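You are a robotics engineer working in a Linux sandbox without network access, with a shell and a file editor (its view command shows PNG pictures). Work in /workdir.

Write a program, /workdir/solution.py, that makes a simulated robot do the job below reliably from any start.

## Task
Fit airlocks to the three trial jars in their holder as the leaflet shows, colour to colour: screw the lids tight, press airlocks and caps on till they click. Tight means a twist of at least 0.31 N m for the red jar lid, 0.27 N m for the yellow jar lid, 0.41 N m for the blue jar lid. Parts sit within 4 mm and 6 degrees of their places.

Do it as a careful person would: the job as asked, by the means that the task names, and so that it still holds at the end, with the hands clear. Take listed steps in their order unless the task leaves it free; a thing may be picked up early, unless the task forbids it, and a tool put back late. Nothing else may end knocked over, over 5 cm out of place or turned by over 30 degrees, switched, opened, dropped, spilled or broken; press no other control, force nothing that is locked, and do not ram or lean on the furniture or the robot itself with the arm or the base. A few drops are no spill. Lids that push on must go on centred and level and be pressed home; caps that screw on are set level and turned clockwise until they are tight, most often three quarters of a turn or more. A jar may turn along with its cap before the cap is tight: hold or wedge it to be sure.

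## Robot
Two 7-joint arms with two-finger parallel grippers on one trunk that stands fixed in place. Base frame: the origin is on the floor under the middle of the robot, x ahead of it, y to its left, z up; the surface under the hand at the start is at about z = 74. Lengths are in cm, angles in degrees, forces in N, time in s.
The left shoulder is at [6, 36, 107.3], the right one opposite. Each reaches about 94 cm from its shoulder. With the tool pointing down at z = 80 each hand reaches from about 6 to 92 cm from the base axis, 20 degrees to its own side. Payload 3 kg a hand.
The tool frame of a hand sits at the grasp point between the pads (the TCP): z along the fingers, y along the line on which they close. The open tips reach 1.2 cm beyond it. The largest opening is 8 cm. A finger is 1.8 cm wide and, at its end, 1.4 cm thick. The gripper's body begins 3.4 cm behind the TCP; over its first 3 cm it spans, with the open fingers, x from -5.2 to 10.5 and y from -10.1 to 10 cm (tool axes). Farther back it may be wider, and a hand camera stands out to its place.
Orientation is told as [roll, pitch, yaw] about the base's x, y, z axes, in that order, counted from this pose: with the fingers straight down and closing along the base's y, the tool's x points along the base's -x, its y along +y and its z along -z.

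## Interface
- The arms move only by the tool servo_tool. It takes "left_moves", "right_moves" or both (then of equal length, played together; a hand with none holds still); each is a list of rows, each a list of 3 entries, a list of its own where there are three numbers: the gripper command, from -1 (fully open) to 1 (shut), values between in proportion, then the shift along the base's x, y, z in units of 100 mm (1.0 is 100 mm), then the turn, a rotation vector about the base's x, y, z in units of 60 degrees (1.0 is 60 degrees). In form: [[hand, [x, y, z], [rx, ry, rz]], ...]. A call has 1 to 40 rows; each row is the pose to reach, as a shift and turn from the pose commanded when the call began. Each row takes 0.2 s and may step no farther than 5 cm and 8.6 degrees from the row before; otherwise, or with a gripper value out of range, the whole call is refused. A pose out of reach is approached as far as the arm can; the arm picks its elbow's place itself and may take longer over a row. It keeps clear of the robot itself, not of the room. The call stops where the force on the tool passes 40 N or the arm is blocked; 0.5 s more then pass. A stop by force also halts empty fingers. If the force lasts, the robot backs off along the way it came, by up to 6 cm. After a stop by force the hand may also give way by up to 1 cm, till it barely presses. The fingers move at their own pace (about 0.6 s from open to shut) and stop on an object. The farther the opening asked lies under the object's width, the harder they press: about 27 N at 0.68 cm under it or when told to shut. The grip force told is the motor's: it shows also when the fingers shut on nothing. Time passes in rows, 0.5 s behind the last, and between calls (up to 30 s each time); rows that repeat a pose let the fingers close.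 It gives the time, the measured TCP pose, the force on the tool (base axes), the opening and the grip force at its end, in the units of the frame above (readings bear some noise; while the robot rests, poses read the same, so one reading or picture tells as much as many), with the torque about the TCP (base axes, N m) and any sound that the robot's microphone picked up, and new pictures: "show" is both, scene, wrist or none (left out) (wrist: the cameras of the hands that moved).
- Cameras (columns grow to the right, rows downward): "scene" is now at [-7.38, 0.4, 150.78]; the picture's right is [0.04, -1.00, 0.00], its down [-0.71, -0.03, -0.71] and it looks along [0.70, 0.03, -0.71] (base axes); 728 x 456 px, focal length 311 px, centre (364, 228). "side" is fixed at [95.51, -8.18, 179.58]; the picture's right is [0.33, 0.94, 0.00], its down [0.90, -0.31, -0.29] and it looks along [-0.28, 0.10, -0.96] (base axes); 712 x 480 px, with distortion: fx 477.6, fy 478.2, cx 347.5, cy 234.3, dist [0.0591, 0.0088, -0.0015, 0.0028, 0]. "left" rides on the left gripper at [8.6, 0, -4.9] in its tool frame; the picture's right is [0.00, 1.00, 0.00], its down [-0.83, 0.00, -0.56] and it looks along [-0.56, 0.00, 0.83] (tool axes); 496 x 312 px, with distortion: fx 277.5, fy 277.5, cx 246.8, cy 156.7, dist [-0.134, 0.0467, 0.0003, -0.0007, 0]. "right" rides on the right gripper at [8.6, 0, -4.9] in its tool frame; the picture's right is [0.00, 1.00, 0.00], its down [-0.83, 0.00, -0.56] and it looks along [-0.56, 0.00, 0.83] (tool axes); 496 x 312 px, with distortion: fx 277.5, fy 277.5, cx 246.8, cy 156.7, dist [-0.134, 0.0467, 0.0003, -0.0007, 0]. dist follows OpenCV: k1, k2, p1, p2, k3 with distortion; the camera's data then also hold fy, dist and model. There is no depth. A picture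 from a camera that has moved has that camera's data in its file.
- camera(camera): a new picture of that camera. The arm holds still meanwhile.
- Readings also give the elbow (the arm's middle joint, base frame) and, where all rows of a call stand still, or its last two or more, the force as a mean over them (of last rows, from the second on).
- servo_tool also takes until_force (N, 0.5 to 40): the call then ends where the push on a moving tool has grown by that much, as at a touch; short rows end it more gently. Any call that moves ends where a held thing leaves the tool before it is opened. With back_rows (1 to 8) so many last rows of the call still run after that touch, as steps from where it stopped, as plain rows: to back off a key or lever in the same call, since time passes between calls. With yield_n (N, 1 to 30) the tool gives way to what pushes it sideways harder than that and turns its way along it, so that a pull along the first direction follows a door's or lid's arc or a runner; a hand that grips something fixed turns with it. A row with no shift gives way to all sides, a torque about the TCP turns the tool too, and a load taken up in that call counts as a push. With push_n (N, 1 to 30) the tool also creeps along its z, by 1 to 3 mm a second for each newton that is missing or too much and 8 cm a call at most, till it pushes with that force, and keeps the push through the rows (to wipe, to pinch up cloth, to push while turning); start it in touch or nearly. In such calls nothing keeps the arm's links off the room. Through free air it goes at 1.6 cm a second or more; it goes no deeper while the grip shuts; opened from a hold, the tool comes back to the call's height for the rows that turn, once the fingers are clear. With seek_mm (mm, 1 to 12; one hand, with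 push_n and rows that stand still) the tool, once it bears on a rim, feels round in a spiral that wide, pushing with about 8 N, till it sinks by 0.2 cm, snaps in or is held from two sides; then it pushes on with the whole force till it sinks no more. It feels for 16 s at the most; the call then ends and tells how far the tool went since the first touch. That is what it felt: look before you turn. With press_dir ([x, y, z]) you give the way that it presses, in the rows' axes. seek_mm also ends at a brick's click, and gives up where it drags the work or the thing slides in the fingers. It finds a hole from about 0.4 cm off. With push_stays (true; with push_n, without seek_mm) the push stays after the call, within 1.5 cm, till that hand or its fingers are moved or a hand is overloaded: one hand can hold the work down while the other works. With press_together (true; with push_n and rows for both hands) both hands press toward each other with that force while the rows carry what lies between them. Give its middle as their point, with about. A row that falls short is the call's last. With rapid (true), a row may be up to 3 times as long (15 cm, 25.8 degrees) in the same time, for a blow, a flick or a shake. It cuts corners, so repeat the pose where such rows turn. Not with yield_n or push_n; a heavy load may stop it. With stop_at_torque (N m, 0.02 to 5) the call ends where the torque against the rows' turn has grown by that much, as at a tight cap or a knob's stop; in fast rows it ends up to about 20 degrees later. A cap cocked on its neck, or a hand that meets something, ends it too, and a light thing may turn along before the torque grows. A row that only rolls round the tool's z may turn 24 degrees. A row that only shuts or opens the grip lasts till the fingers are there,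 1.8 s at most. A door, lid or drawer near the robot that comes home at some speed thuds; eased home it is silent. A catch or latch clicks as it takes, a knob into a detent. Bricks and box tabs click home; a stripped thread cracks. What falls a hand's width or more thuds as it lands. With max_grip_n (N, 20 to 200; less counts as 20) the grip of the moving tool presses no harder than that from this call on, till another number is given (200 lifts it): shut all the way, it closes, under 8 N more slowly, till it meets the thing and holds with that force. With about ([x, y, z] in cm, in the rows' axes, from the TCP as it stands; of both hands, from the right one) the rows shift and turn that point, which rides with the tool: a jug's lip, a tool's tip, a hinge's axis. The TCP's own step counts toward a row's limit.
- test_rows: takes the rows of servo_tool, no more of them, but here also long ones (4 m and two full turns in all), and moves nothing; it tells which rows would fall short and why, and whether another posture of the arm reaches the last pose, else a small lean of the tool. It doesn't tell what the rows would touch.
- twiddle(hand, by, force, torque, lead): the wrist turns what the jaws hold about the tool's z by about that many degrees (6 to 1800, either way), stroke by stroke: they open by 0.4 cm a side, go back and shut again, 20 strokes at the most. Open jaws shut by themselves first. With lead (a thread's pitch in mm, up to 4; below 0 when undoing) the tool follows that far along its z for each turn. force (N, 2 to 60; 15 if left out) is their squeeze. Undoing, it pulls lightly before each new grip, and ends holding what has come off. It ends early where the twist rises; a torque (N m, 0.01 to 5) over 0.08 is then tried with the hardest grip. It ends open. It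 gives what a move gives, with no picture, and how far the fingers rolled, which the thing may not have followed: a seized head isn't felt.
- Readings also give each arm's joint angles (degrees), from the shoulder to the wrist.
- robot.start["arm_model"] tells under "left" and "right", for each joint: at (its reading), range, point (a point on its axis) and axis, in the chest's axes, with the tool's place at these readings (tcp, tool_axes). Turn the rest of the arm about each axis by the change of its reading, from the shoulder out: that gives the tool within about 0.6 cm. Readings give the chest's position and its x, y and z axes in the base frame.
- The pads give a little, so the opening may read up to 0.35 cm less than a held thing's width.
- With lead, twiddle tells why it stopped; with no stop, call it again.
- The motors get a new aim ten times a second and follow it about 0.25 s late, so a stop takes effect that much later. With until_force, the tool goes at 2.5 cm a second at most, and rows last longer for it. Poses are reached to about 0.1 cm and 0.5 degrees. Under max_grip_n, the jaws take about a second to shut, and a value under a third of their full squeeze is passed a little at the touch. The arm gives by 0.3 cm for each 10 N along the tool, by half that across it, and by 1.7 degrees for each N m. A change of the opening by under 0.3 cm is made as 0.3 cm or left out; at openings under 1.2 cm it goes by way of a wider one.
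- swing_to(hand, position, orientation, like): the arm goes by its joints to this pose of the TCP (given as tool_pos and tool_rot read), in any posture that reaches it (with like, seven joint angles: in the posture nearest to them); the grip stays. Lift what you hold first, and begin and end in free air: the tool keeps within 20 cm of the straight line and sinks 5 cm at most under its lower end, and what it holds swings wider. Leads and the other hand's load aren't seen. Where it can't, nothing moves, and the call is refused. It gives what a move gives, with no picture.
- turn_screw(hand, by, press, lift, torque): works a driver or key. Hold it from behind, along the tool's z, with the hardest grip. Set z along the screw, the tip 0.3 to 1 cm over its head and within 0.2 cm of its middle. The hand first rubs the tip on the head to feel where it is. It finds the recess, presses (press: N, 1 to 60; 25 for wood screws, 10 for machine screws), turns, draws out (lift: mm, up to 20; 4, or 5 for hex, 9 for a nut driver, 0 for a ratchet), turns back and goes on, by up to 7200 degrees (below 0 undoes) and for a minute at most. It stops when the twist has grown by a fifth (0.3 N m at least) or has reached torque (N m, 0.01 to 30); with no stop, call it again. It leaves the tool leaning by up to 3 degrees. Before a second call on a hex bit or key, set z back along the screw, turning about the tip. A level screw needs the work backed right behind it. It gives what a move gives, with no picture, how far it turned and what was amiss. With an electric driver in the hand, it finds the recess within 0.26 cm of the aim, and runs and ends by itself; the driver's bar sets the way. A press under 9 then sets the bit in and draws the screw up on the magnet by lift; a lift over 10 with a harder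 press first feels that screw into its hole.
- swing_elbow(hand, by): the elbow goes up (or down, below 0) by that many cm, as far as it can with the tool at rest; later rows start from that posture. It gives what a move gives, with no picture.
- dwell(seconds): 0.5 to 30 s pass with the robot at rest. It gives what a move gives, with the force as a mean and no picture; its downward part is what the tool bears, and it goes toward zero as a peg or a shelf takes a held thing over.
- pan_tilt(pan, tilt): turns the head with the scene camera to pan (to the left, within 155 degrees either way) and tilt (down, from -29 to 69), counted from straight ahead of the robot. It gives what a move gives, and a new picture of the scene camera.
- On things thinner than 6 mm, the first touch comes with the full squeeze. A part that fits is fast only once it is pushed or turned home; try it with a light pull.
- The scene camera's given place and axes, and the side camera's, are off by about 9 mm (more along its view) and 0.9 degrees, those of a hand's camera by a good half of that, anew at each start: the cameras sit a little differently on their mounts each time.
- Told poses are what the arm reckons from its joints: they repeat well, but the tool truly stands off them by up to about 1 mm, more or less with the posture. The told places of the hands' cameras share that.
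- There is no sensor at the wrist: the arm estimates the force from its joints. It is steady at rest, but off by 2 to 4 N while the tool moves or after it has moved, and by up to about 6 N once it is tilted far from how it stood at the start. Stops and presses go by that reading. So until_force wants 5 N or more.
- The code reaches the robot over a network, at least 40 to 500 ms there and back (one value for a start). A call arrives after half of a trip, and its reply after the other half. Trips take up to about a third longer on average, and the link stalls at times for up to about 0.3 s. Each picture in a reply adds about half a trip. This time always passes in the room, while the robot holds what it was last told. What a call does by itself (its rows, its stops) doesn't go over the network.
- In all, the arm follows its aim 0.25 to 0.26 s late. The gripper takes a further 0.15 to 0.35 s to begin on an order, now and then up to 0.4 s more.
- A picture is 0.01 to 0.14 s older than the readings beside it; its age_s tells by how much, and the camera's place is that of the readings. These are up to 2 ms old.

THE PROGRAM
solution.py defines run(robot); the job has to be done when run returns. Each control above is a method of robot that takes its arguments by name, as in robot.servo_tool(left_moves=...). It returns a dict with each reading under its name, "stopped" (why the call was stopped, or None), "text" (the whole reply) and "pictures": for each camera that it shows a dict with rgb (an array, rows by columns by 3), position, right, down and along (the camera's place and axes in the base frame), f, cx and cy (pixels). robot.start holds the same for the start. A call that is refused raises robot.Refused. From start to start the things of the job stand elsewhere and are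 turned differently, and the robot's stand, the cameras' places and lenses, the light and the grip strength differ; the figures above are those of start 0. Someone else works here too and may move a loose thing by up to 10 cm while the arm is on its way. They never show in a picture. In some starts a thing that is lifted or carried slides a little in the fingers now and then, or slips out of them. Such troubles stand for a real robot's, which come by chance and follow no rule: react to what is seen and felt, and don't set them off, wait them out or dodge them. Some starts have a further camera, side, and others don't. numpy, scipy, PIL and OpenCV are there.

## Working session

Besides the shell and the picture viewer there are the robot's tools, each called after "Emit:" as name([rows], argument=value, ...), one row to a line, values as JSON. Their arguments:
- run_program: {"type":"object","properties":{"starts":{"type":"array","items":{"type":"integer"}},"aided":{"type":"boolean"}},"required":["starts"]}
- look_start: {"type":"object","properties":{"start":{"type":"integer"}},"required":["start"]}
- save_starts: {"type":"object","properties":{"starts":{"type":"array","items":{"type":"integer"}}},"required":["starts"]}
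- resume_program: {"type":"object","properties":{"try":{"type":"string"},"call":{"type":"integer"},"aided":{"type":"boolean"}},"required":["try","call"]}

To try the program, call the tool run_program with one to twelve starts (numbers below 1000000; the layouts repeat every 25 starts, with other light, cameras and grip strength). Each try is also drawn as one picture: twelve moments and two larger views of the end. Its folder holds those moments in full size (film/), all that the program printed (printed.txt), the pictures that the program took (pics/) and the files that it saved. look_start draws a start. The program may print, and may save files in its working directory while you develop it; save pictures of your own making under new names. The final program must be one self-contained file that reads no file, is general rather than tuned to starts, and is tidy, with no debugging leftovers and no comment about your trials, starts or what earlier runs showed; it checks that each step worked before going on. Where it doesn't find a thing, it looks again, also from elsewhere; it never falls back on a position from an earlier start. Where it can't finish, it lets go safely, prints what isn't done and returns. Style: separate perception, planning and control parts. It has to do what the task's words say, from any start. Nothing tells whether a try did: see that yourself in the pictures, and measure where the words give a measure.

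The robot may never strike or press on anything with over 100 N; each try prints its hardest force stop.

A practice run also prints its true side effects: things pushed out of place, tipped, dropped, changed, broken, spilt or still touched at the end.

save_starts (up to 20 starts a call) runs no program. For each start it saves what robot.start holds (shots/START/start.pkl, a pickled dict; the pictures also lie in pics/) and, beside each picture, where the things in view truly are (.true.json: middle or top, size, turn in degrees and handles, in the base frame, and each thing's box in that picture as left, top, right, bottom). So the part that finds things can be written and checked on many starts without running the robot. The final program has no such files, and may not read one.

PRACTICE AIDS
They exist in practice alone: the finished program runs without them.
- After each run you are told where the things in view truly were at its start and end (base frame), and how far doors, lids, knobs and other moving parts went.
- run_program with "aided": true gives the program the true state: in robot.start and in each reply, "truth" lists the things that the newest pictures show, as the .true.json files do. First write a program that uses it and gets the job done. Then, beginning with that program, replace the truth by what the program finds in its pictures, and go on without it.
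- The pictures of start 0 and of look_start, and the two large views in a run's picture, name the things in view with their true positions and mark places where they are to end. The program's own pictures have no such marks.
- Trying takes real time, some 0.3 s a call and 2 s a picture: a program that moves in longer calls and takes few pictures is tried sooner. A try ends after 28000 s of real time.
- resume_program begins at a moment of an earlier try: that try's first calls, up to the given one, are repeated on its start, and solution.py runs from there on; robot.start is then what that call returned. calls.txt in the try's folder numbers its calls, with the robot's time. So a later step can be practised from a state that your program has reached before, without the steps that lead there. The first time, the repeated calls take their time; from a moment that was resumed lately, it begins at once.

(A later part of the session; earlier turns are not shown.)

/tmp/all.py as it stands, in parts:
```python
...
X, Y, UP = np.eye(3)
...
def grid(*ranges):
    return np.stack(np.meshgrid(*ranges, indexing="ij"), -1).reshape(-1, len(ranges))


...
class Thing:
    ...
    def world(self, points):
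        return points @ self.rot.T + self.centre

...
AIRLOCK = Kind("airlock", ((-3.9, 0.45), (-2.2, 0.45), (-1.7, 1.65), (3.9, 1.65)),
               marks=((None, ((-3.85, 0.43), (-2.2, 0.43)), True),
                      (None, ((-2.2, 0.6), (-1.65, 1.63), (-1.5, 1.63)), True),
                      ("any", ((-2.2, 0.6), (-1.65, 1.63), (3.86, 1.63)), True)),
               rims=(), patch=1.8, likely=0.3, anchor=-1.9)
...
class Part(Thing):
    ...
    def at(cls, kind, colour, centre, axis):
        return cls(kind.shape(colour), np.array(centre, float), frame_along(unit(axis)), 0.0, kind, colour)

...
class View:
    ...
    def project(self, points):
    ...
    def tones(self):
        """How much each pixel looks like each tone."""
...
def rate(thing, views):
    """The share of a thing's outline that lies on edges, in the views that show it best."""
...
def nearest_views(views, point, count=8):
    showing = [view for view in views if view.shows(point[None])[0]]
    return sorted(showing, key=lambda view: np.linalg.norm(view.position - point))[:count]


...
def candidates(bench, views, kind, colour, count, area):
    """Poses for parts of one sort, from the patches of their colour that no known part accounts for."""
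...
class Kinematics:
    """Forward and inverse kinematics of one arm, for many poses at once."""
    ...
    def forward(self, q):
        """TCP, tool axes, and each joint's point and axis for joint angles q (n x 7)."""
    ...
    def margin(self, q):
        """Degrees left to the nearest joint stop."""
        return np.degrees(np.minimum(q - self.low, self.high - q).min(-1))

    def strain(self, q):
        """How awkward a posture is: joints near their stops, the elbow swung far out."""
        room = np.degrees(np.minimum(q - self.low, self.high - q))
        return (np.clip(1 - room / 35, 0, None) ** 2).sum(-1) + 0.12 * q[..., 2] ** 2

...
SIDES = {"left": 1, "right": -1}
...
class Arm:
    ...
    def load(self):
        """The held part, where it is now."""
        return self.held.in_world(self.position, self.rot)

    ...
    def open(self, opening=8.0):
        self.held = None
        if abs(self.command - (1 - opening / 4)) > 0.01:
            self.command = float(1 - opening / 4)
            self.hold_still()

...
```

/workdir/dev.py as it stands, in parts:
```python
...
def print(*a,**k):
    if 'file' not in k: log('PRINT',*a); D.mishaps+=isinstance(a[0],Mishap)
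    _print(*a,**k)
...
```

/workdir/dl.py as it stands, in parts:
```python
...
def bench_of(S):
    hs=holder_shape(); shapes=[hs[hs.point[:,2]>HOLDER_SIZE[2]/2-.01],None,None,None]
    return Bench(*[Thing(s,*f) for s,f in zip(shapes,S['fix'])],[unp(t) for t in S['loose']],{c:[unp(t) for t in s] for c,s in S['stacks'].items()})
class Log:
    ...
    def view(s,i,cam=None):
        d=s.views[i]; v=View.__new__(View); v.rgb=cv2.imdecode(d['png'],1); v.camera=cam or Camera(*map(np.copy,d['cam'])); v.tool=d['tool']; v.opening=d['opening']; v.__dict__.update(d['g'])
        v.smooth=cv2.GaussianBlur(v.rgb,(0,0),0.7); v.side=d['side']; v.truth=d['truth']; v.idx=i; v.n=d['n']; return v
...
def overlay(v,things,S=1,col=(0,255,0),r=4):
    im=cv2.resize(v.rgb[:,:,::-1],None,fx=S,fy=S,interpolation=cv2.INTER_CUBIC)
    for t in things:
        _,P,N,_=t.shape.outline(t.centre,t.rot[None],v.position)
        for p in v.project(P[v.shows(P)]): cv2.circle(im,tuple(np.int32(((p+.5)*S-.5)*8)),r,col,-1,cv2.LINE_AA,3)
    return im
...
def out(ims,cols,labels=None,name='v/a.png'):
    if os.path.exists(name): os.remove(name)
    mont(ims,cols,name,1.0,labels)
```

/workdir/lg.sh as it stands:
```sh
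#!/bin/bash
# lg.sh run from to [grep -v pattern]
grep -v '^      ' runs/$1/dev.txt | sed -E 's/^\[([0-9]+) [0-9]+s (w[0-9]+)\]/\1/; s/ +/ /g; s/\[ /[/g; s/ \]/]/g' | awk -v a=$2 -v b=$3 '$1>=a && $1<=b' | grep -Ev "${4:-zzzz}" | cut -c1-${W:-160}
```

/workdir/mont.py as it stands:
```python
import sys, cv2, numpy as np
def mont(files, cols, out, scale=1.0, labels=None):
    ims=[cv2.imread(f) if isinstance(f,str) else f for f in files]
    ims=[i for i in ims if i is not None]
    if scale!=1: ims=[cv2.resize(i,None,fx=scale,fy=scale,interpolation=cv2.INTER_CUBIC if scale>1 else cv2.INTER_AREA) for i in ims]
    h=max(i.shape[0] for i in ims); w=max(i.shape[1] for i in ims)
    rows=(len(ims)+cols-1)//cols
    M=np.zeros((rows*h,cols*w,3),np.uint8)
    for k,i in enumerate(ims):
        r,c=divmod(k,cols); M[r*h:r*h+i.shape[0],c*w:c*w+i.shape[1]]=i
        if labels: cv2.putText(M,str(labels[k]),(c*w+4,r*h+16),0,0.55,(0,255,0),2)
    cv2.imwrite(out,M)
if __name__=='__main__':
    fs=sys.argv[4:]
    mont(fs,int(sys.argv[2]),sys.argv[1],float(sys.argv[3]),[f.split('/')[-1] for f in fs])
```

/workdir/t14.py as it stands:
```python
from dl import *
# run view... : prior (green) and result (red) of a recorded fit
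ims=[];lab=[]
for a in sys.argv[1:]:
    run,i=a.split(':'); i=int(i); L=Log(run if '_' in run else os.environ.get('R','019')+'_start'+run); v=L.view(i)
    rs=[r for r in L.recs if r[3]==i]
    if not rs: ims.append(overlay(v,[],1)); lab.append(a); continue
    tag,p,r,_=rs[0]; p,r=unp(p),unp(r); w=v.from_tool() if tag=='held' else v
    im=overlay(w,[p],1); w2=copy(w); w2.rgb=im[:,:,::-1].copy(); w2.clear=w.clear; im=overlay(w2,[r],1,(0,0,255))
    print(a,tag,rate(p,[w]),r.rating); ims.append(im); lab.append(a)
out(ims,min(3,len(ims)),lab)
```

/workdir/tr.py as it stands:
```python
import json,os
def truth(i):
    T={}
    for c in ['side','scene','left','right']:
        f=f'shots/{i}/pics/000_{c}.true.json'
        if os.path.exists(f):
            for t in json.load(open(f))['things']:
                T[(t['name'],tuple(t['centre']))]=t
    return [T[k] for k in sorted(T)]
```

View /workdir/v/a.png

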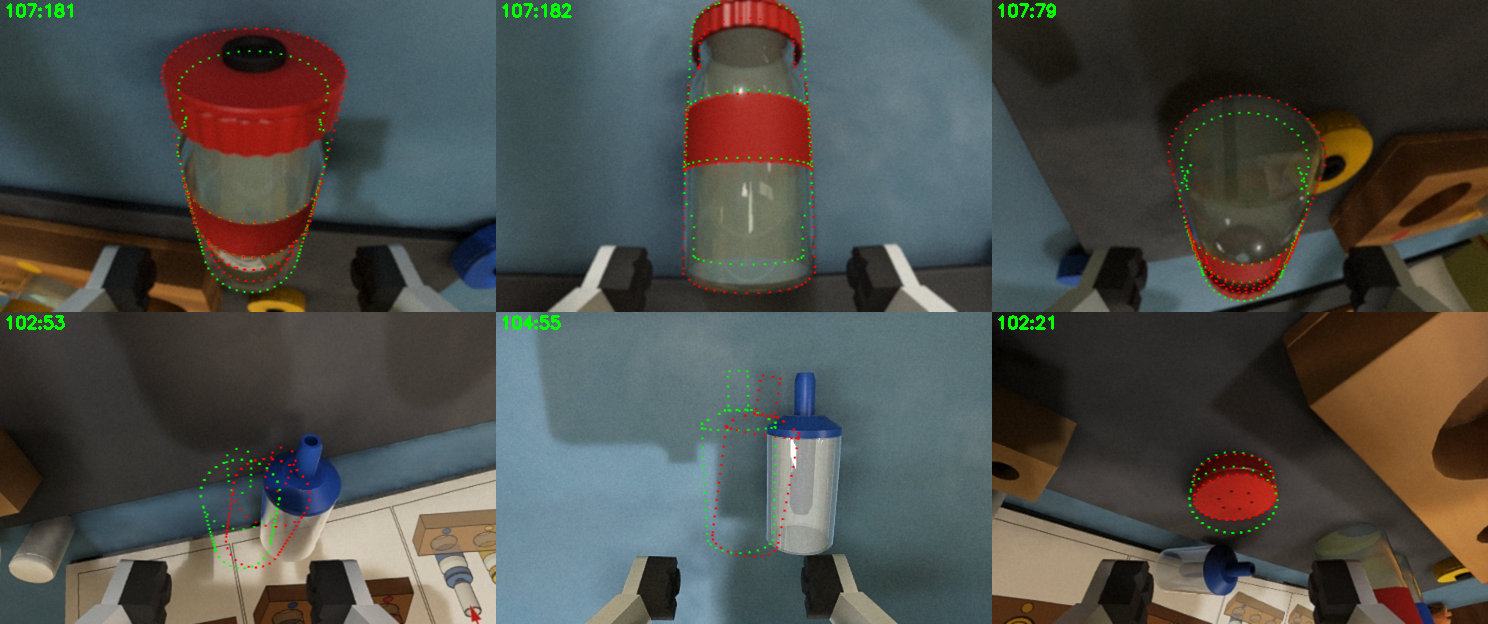

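```bash
cd /workdir; export OMP_NUM_THREADS=1 OPENBLAS_NUM_THREADS=1; python3 t14.py 104:80 110:44 110:19 112:76 112:125 110:50; grep -A22 "find_parts" runs/019_start112/dev.txt | grep -i "float\|find_parts" | cut -c1-130 | head -30
```

```text
104:80 rest 0.004657191845449144 0.07338775855234926
110:44 rest 0.35473770021504974 0.4713280498045523
110:19 rest 0.16088937036016723 0.33811232099636795
112:76 rest 0.14382795433116954 0.3098831615527512
112:125 rest 0.28362899191667906 0.39116689240071756
110:50 rest 0.1383130902763285 0.17493658495012301
[41 80s w151] find_parts 18s v0..17 14/15 
      white float r0.91 at [ 68.55 -21.09  76.65] t0.0 ERR[-0.05  0.01  0.05] t0 
      white float r0.85 at [ 64.44 -33.98  76.66] t0.0 ERR[-0.06  0.02  0.06] t0 
      white float r0.59 at [ 78.52 -32.23  75.05] t90.0 ERR[-0.18 -0.03  0.05] t90
[44 108s w175]  rest v18 white float r0.69 at [ 78.92 -32.3   74.66] t86.6 ERR[ 0.22 -0.1  -0.34] t90 moved [ 0.4  -0.07 -0.39] 4
[48 119s w188]  rest v19 white float r0.69 at [ 78.59 -32.2   75.  ] t91.4 ERR[-0.11 -0.    0.  ] t90 moved [-0.33  0.1   0.34] 5
[106 291s w430] find_parts 4s v0..43 0/1
[269 604s w1025] find_parts 14s v57..74 12/13 
      white float r0.86 at [ 68.54 -21.09  76.65] t0.0 ERR[-0.06  0.01  0.05] t0 
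      white float r0.61 at [ 78.52 -32.24  75.05] t90.0 ERR[-0.18 -0.04  0.05] t90 
      white float r0.51 at [ 56.82 -52.89  75.05] t90.0 ERR[ -7.68 -18.89  -1.55] t0
[272 625s w1047]  rest v75 white float r0.65 at [ 78.56 -32.22  75.04] t90.1 ERR[-0.14 -0.02  0.04] t90 moved [ 0.04  0.03 -0.01] 
[276 635s w1060]  rest v76 white float r0.31 at [ 56.27 -53.26  75.05] t90.0 ERR[ -8.23 -19.26  -1.55] t0 moved [-0.56 -0.37 -0.  
[334 810s w1286] find_parts 6s v57..100 0/2
[441 1012s w1660] find_parts 16s v106..123 12/13 
      white float r0.86 at [ 68.55 -21.09  76.65] t0.0 ERR[-0.05  0.01  0.05] t0 
      white float r0.58 at [ 78.52 -32.26  75.05] t90.0 ERR[-0.18 -0.06  0.05] t90 
      white float r0.48 at [ 57.02 -53.08  75.05] t90.0 ERR[ -7.48 -19.08  -1.55] t0
[444 1038s w1686]  rest v124 white float r0.67 at [ 78.66 -32.2   75.05] t89.6 ERR[-0.04 -0.    0.05] t90 moved [0.14 0.06 0.  ] 0
[448 1049s w1700]  rest v125 white float r0.39 at [ 57.28 -53.43  75.05] t90.0 ERR[ -7.22 -19.43  -1.55] t0 moved [ 0.26 -0.36  0.
[506 1221s w1931] find_parts 7s v106..149 0/2
[563 1348s w2139] find_parts 17s v152..169 12/13 
      white float r0.85 at [ 68.54 -21.09  76.65] t0.0 ERR[-0.06  0.01  0.05] t0 
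      white float r0.61 at [ 78.51 -32.22  75.05] t90.0 ERR[-0.19 -0.02  0.05] t90 
      white float r0.52 at [ 55.26 -59.03  76.03] t42.4 ERR[ -9.24 -25.03  -0.57] t0
[566 1373s w2163]  rest v170 white float r0.62 at [ 78.54 -32.2   75.05] t90.0 ERR[-0.16  0.    0.05] t90 moved [ 0.03  0.02 -0.01
[570 1383s w2174]  rest v171 white float r0.22 at [ 53.91 -58.92  76.03] t42.4 ERR[-10.59 -24.92  -0.57] t0 moved [-1.36  0.11  0.
[628 1556s w2398] find_parts 9s v152..195 0/2
[736 1765s w2790] find_parts 14s v201..218 12/13 
      white float r0.87 at [ 68.54 -21.08  76.65] t0.0 ERR[-0.06  0.02  0.05] t0 
```

View /workdir/v/a.png

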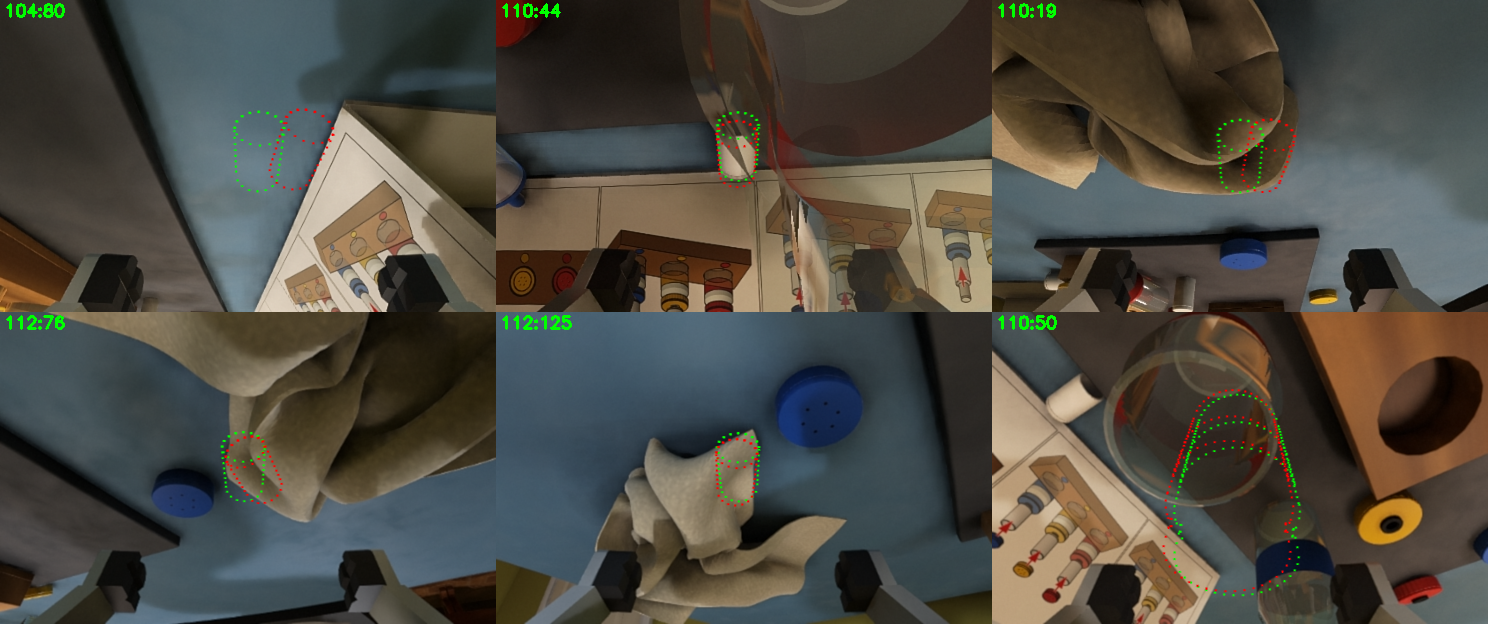

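```bash
cd /workdir; export OMP_NUM_THREADS=1 OPENBLAS_NUM_THREADS=1; grep -A15 "^\[41 .*find_parts" runs/019_start112/dev.txt | cut -c1-110; python3 -c "
from tr import truth
for t in truth(12): print(t['name'],t['centre'],t['tilt'],t['yaw'])
"; cat t9.py; grep -A15 "find_parts" runs/019_start110/dev.txt | head -20 | cut -c1-110
```

```text
[41 80s w151] find_parts 18s v0..17 14/15 
      red cap r0.90 at [ 75.83 -18.4   75.6 ] t0.0 ERR[-0.07 -0.   -0.  ] t0 
      blue cap r0.90 at [ 56.14 -48.02  74.6 ] t0.0 ERR[-0.16 -0.02  0.  ] t0 
      yellow cap r0.85 at [ 50.24 -16.3   75.37] t25.9 ERR[-0.06 -0.    0.07] t25 
      yellow lid r0.87 at [72.62 -8.4  75.95] t0.0 ERR[-0.08 -0.    0.05] t0 
      blue lid r0.83 at [49.35 19.06 75.47] t14.3 ERR[-0.05 -0.04 -0.13] t14 
      red lid r0.80 at [61.65 25.55 75.67] t20.2 ERR[-0.05 -0.05 -0.13] t20 
      red jar r0.75 at [72.48  2.   80.4 ] t0.0 ERR[-0.02 -0.    0.  ] t0 
      blue jar r0.70 at [69.98 11.   80.4 ] t0.0 ERR[-0.02  0.    0.  ] t0 
      yellow jar r0.65 at [85.79 23.09 76.79] t90.0 ERR[-0.01 -0.01 -0.01] t90 
      blue airlock r0.57 at [ 72.99 -27.99  79.3 ] t0.0 ERR[-0.01  0.01  0.  ] t0 
      red airlock r0.48 at [ 73.03 -33.96  79.3 ] t0.0 ERR[0.03 0.04 0.  ] t0 
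      white float r0.91 at [ 68.55 -21.09  76.65] t0.0 ERR[-0.05  0.01  0.05] t0 
      white float r0.85 at [ 64.44 -33.98  76.66] t0.0 ERR[-0.06  0.02  0.06] t0 
      white float r0.59 at [ 78.52 -32.23  75.05] t90.0 ERR[-0.18 -0.03  0.05] t90
[44 108s w175]  rest v18 white float r0.69 at [ 78.92 -32.3   74.66] t86.6 ERR[ 0.22 -0.1  -0.34] t90 moved [ 
blue airlock [73.0, -28.0, 79.3] 0 -90.0
blue airlock cap [56.3, -48.0, 74.6] 0 -100.0
blue jar lid [49.4, 19.1, 75.6] 14 83.0
blue trial jar [70.0, 11.0, 80.4] 0 20.0
jar holder [59.0, -9.0, 76.8] 0 -90.0
red airlock [73.0, -34.0, 79.3] 0 -90.0
red airlock cap [75.9, -18.4, 75.6] 0 59.0
red jar lid [61.7, 25.6, 75.8] 20 -144.0
red trial jar [72.5, 2.0, 80.4] 0 -90.0
white float [64.5, -34.0, 76.6] 0 -90.0
white float [68.6, -21.1, 76.6] 0 41.0
white float [78.7, -32.2, 75.0] 90 -89.0
yellow airlock [73.0, -40.0, 79.3] 0 -90.0
yellow airlock cap [50.3, -16.3, 75.3] 25 80.0
yellow jar lid [72.7, -8.4, 75.9] 0 -58.0
yellow trial jar [85.8, 23.1, 76.8] 90 94.0
from dl import *
import json,time
def scene_view(run):
    f=sorted(glob.glob(f'runs/{run}/pics/*scene*.png'))[1]; d=json.load(open(f[:-3]+'json')); d['rgb']=cv2.imread(f)[:,:,::-1].copy(); return View(d,Camera())
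for run in sys.argv[1:]:
    L=Log(run); cams={s:Camera() for s in SIDES}; V=[L.view(i,cams[L.views[i]['side']]) for i in range(18)]
    h=find_fixture([scene_view(run)],'wood',HOLDER_SIZE,76.8,grid(np.arange(35,95),np.arange(-45,45)),upright_rots(-90,90,10),8); print(run,h.centre,round(h.rating,2))
    calibrate(h,V); print(h.centre,round(h.rating,2),[(c.offset[:3],np.degrees(c.offset[3:]),c.cast) for c in cams.values()].__repr__().replace('array',''))
    B=find_fixtures(V,h); print(B and [(round(t.rating,2),h.local(t.centre)) for t in(B.mat,B.rack,B.leaflet)])
[40 73s w147] find_parts 18s v0..17 15/15 
      red cap r0.88 at [69.85 -3.39 75.6 ] t0.0 ERR[ 0.05  0.01 -0.  ] t0 
      yellow cap r0.86 at [48.18 -6.91 74.61] t0.0 ERR[-0.02 -0.01  0.01] t0 
      blue cap r0.85 at [ 57.25 -26.99  75.6 ] t0.0 ERR[-0.05  0.01  0.  ] t0 
      blue lid r0.88 at [53.42 36.63 75.94] t0.0 ERR[0.02 0.03 0.04] t0 
      red lid r0.86 at [63.02 41.05 75.6 ] t16.6 ERR[ 0.02  0.05 -0.1 ] t17 
      yellow lid r0.85 at [63.52 26.04 75.94] t0.0 ERR[0.02 0.04 0.04] t0 
      red jar r0.72 at [70.69 12.92 80.4 ] t0.0 ERR[0.09 0.02 0.  ] t0 
      blue jar r0.71 at [71.56 22.44 80.41] t0.0 ERR[0.06 0.04 0.01] t0 
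      yellow jar r0.70 at [75.16 48.8  76.8 ] t90.0 ERR[-0.04  0.1  -0.  ] t90 
      red airlock r0.65 at [ 69.33 -20.22  76.65] t90.0 ERR[ 0.03 -0.02  0.05] t90 
      blue airlock r0.55 at [78.19 -9.39 76.52] t81.8 ERR[-0.01  0.01  0.02] t83 
      yellow airlock r0.45 at [ 72.97 -24.99  79.3 ] t0.0 ERR[-0.03  0.01  0.  ] t0 
      white float r0.85 at [ 64.48 -19.    76.65] t0.0 ERR[-0.02 -0.    0.05] t0 
      white float r0.73 at [ 80.27 -18.54  75.05] t90.0 ERR[-0.03 -0.04 -0.05] t90 
      white float r0.52 at [ 56.18 -38.52  75.05] t90.0 ERR[ -8.32 -19.52  -1.55] t0
--
[102 263s w408] find_parts 2s v0..43 1/1 
      white float r0.74 at [78.75  5.07 75.05] t90.0 ERR[0.05 0.07 0.05] t90
[105 270s w420]  rest v44 white float r0.47 at [79.34  4.95 75.05] t90.1 ERR[ 0.64 -0.05  0.05] t90 moved [ 0.
```

```bash
cd /workdir; export OMP_NUM_THREADS=1 OPENBLAS_NUM_THREADS=1; grep -h " rest v.*float" runs/01[89]*/dev.txt | awk '{for(i=1;i<=NF;i++) if($i ~ /^r0\./) printf "%s ", substr($i,2)}' | tr ' ' '\n' | sort | uniq -c | awk '{printf "%s:%s ",$2,$1}'; echo
cat > t19.py <<'E'
from dl import *
L=Log('019_start112'); V=[L.view(i) for i in range(18)]; B=bench_of(L.states[0])
area=B.holder.world(grid(np.arange(-34,42,.6),np.arange(-66,66,.6),[0]))[:,:2]
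p=Part.at(AIRLOCK,'yellow',[73,-40,79.3],UP)
NV=nearest_views(V,p.centre); print([(v.idx,round(rate(p,[v]),2)) for v in NV],rate(p,NV))
for c in candidates(B,V,AIRLOCK,'yellow',1,area): print(c.centre,c.axis,round(c.rating,2))
ims=[]
for v in NV[:6]:
    c=np.int32(v.project(p.centre)); im=overlay(v,[p],3); y,x=max(c[1]*3-200,0),max(c[0]*3-200,0); a=im[y:y+400,x:x+400]; t=cv2.resize(v.tones['yellow'],None,fx=3,fy=3)[y:y+400,x:x+400]
    ims.append(cv2.resize(a,(250,250))); ims.append(cv2.resize(cv2.merge([t]*3),(250,250)))
out(ims,6)
E
python3 t19.py
```

```text
0.07:1 0.22:1 0.27:1 0.31:1 0.32:1 0.33:2 0.34:1 0.35:1 0.39:3 0.41:1 0.43:1 0.45:1 0.47:1 0.54:1 0.55:1 0.57:1 0.58:1 0.59:1 0.60:3 0.61:1 0.62:2 0.63:1 0.64:2 0.65:1 0.66:2 0.67:1 0.68:1 0.69:7 0.70:4 0.71:2 0.72:6 0.73:3 0.74:2 0.75:6 0.76:3 0.77:2 0.80:1 0.81:1 0.82:2 0.83:1 0.84:1 0.85:1 0.86:2 0.87:2 0.88:10 0.89:6 0.90:5 0.91:8 0.92:1 
[(15, 0.39), (16, 0.41), (14, 0.5), (11, 0.18), (17, 0.28), (10, 0.17), (1, 0.25), (3, 0.23)] 0.3518421236798653
[100.16  34.19  79.3 ] [ 0. -0.  1.] 0.11
[100.97  38.09  75.65] [0.15 0.99 0.  ] 0.2
[101.86  36.07  76.32] [ 0.93  0.33 -0.17] 0.17
[101.04  37.58  76.24] [ 0.05  0.98 -0.2 ] 0.13
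[99.38 35.06 76.19] [-0.76 -0.63 -0.16] 0.11
[ 99.08 -51.16  79.3 ] [0. 0. 1.] 0.19
[101.81 -48.42  75.65] [ 0.34  0.94 -0.  ] 0.2
[101.26 -51.06  76.56] [ 0.65 -0.75 -0.11] 0.16
[103.14 -50.31  75.83] [ 0.98  0.01 -0.2 ] 0.1
[101.01 -49.5   76.96] [ 0.46  0.81 -0.37] 0.24
[100.    39.49  79.3 ] [-0.  0.  1.] 0.04
[103.63  38.22  75.65] [ 0.97  0.24 -0.  ] 0.19
[103.04  37.65  75.64] [ 0.94  0.3  -0.14] 0.08
[101.29  36.84  75.96] [ 0.55 -0.84 -0.04] 0.15
[100.64  39.86  75.99] [0.19 0.98 0.06] 0.11
[100.51 -51.51  79.3 ] [-0.  0.  1.] 0.13
[102.68 -53.71  75.65] [ 0.02 -1.    0.  ] 0.3
[103.5  -52.79  75.64] [ 0.95 -0.29 -0.06] 0.17
[101.96 -51.91  76.72] [-0.26  0.43  0.87] 0.13
[103.   -54.35  75.41] [ 0.37 -0.9  -0.22] 0.12
[ 98.6  -33.46  79.3 ] [0. 0. 1.] 0.17
[101.86 -32.7   75.65] [ 0.38  0.93 -0.  ] 0.15
[100.69 -32.99  77.02] [ 0.53  0.75 -0.39] 0.24
[100.9  -35.27  76.89] [ 0.58 -0.69 -0.42] 0.17
[102.81 -34.    76.05] [ 0.99  0.02 -0.17] 0.08
[ 98.43 -40.    79.3 ] [-0.  0.  1.] 0.12
[ 98.67 -39.41  75.65] [-0.8  0.6 -0. ] 0.09
[102.23 -40.45  76.61] [ 0.99 -0.04 -0.11] 0.05
[100.69 -38.9   77.09] [ 0.42  0.84 -0.33] 0.15
[101.07 -41.59  76.81] [ 0.41 -0.86 -0.29] 0.2
```

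View /workdir/v/a.png

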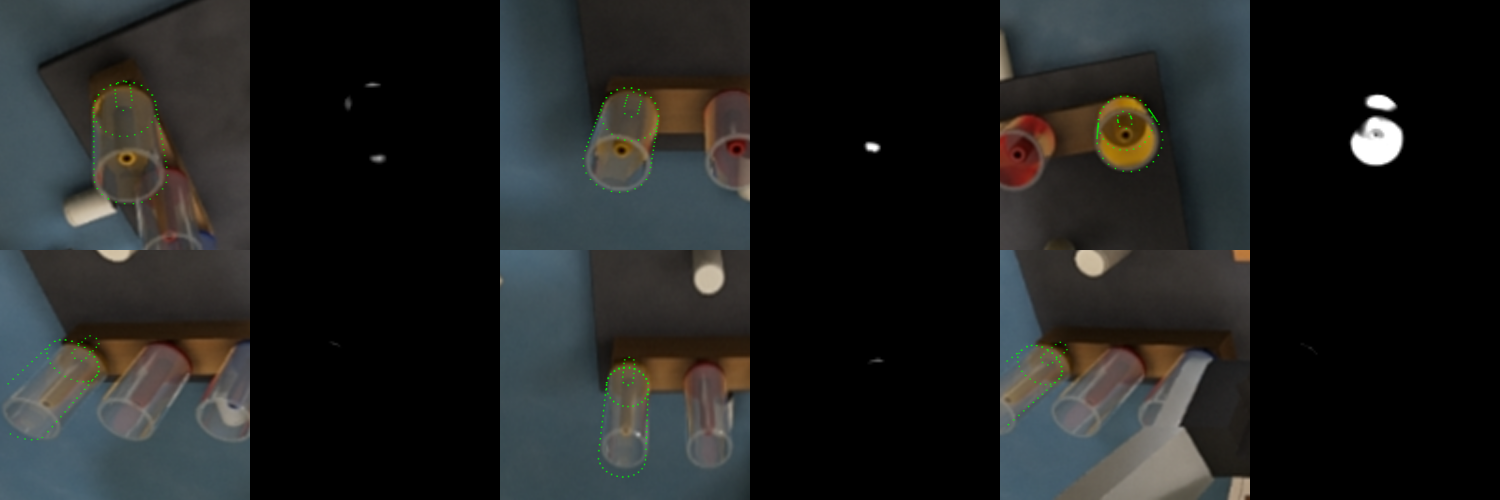

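```bash
cd /workdir; W=220 ./lg.sh 019_start103 795 812 | tail -8; echo; W=220 ./lg.sh 019_start104 362 382 | tail -8; echo; W=220 ./lg.sh 019_start108 630 647 | tail -5; grep -h "REFUSED" runs/019*/dev.txt | cut -c1-420 | head -8; grep -h "posture differs" runs/019*/dev.txt | wc -l; sed -n '380,382p' runs/019_start104/calls.txt | cut -c1-400
```

```text
804 rest v167 red airlock r0.77 at [35.01 -28.78 75.65] t90.8 ERR[-0.09 -0.08 -0.05] t90 moved [-0.01 1.34 -0.] 1
804 PLAN 0.4s red airlock -> red right cost 1.14 open 4.9 w3.3 off [0.6 0. 2.4] slant 70 lean 22
806 rest v168 red airlock r0.84 at [35.05 -28.77 75.81] t94.5 ERR[-0.05 -0.07 0.11] t90 moved [0.04 0. 0.16] 4
808 feel 10 short 0.07 [32.63 -28.73 76.18] F [-0.6 0.4 -1.1] None
809 shut 3.13/3.30 F30.2
811 PRINT the right hand fell short: None
811 PRINT DEV CAP [3, 0, 3]
811 END cpu 223

369 find_parts 1s v56..59 1/1 
369 PLAN 0.7s blue airlock -> blue right cost 0.62 open 4.9 w3.3 off [0. 0. 2.4] slant 70 lean 20
373 rest v60 blue airlock r0.83 at [42.81 -28.88 75.8] t95.0 ERR[-0.09 -0.08 0.1] t90 moved [-0.06 -0.02 0.15] 5
375 feel 10 short 0.08 [40.4 -28.93 75.53] F [0.4 0.7 -0.2] None
376 shut 3.23/3.30 F23.8
377 way 0.3s free 3.0 n2
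378 REFUSED swing_to was refused: it found no way there; nothing moved {'position': array([50., -19., 96.]), 'like': array([-15., -7., 41., 146., -37., 35., -65.])} right [-58.9, -26.7, 55.7, 156.7, -117.3, -25.4, -55.8]
381 PRINT the right hand fell short: None

638 find_parts 1s v114..156 0/1
638 PLAN 2.0s red airlock -> red right cost 0.40 open 4.9 w3.3 off [0. 0. 2.4] slant 50 lean 40
640 REFUSED swing_to was refused: it found no way there; nothing moved {'position': array([31., 23., 102.]), 'like': array([71., 33., 7., 80., -35., 93., -47.])} right [6.6, 23.5, -16.1, 97.9, 34.2, 55.2, 93.2] [36.05, 5
646 PRINT the right hand fell short: None
647 way 0.1s free 3.0 n2
[782 1360s w2572] REFUSED swing_to was refused: it found no way there; nothing moved {'position': array([ 36.,  56., 108.]), 'like': array([-18., -35., -14., 150.,  -9.,  65., -26.])} left [68.5, 28.6, -11.1, 130.8, -118.4, 74.8, -15.7] [50.06, -3.42, 89.97] [60.1, -3.42, 93.0]
[378 713s w1477] REFUSED swing_to was refused: it found no way there; nothing moved {'position': array([ 50., -19.,  96.]), 'like': array([-15.,  -7.,  41., 146., -37.,  35., -65.])} right [-58.9, -26.7, 55.7, 156.7, -117.3, -25.4, -55.8] [36.01, 56.03, 107.96] [40.33, -28.93, 93.96]
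[385 731s w1510] REFUSED swing_to was refused: it found no way there; nothing moved {'position': array([ 44., -38.,  97.]), 'like': array([-54., -62.,  81., 168., -89.,  17.,  68.])} right [-92.1, -47.5, 109.4, 124.2, -135.3, -22.0, 42.7] [36.01, 56.02, 107.96] [51.43, -20.05, 85.95]
[127 270s w467] REFUSED swing_to was refused: it found no way there; nothing moved {'position': array([60., 16., 94.]), 'like': array([ 33.,  14.,  -3., 125., 120.,  -2.,  63.])} left [20.1, 14.2, 0.9, 120.7, -0.5, 45.6, 105.6] [59.58, 15.45, 93.89] [36.03, -56.0, 108.0]
[640 1383s w2555] REFUSED swing_to was refused: it found no way there; nothing moved {'position': array([ 31.,  23., 102.]), 'like': array([ 71.,  33.,   7.,  80., -35.,  93., -47.])} right [6.6, 23.5, -16.1, 97.9, 34.2, 55.2, 93.2] [36.05, 55.98, 107.95] [74.56, -39.71, 101.89]
9
380 716.0 s servo_tool
381 717.4 s servo_tool
382 718.2 s servo_tool
```

```bash
cd /workdir; export OMP_NUM_THREADS=1 OPENBLAS_NUM_THREADS=1; cat > /tmp/a.py <<'E'
import sys; sys.path.insert(0,'/workdir')
from dl import *
S=pickle.load(open('shots/0/start.pkl','rb')); K={s:Kinematics(S,s) for s in SIDES}
print(np.degrees([K['right'].low,K['right'].high])); print(K['right'].points)
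for s,q in [('left',[68.5, 28.6, -11.1, 130.8, -118.4, 74.8, -15.7]),('right',[-58.9, -26.7, 55.7, 156.7, -117.3, -25.4, -55.8]),('right',[-15,-7,41,146,-37,35,-65]),('right',[-92.1, -47.5, 109.4, 124.2, -135.3, -22.0, 42.7]),('right',[71,33,7,80,-35,93,-47]),('left',[33,14,-3,125,120,-2,63])]:
    q=np.radians(q); p,R,P,A=K[s].forward(q); print(s,p[0],'elbow',P[0,3],'wrist',P[0,5],'strain',K[s].strain(q).round(2),'margin',K[s].margin(q).round())
E
python3 /tmp/a.py; grep -h "posture differs" runs/019*/dev.txt | cut -c1-170
```

```text
[[-164.  -99. -164.    6. -164.  -33. -209.]
 [ 164.   99.  164.  174.  164.  179.  119.]]
[[  6.01 -35.99 107.29]
 [  6.01 -35.99 107.29]
 [  6.26 -35.89 138.89]
 [ 13.69 -32.3  138.82]
 [ 46.11 -16.66 123.09]
 [ 46.11 -16.66 123.09]
 [ 54.04 -12.84 112.39]]
left [50.04 -3.34 89.93] elbow [ 15.61  15.92 131.16] wrist [29.37 -0.88 98.42] strain 0.0 margin 43.0
right [ 40.37 -28.89  93.96] elbow [  6.65 -23.86 137.61] wrist [ 36.12 -36.26 114.78] strain 0.98 margin 8.0
right [ 50.   -18.84  95.9 ] elbow [  9.66 -31.36 139.41] wrist [ 38.15 -19.75 115.  ] strain 0.1 margin 28.0
right [ 51.42 -20.    85.92] elbow [ 14.7  -11.13 126.62] wrist [ 48.91 -15.09 107.73] strain 0.94 margin 11.0
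right [ 31.81  22.75 102.37] elbow [ 12.89 -12.89 129.34] wrist [ 21.16  24.81 122.08] strain 0.0 margin 66.0
left [59.39 14.79 94.  ] elbow [ 19.33  27.86 135.95] wrist [ 46.68  12.37 112.4 ] strain 0.01 margin 31.0
[241 486s w919] swing posture differs [ 27.  -1.  -4. 139.  10.  63.  17.] [4.3, -1.3, 18.7, 139.7, 10.3, 63.0, 16.6]
[366 817s w1355] swing posture differs [ 27.  -1.  -4. 139.  10.  63.  17.] [4.1, -0.9, 18.9, 139.3, 10.1, 63.3, 16.6]
[494 1145s w1818] swing posture differs [ 27.  -1.  -4. 139.  10.  63.  17.] [3.3, -1.2, 19.8, 139.5, 10.1, 63.1, 16.8]
[55 135s w217] swing posture differs [ 27.  -1.  -4. 139.  10.  63.  17.] [4.0, -1.2, 19.0, 139.6, 10.3, 63.1, 16.7]
[56 145s w222] swing posture differs [ 44.  -1.   2. 141.   8.  45.  39.] [21.5, -0.8, 23.8, 141.5, 8.4, 45.2, 39.1]
[395 924s w1522] swing posture differs [ -2.  -2.   2. 134.   1.  87.   1.] [12.8, -2.4, -13.0, 134.3, 0.1, 87.1, 0.9]
[456 1075s w1733] swing posture differs [ 44.  -1.   2. 141.   8.  45.  39.] [30.0, -0.6, 15.5, 141.3, 8.1, 45.2, 39.2]
[578 1409s w2207] swing posture differs [ 44.  -1.   2. 141.   8.  45.  39.] [22.4, -0.8, 22.9, 141.5, 8.5, 45.2, 38.8]
[751 1819s w2854] swing posture differs [ 44.  -1.   2. 141.   8.  45.  39.] [29.9, -0.7, 15.4, 141.4, 8.1, 45.2, 39.5]
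```

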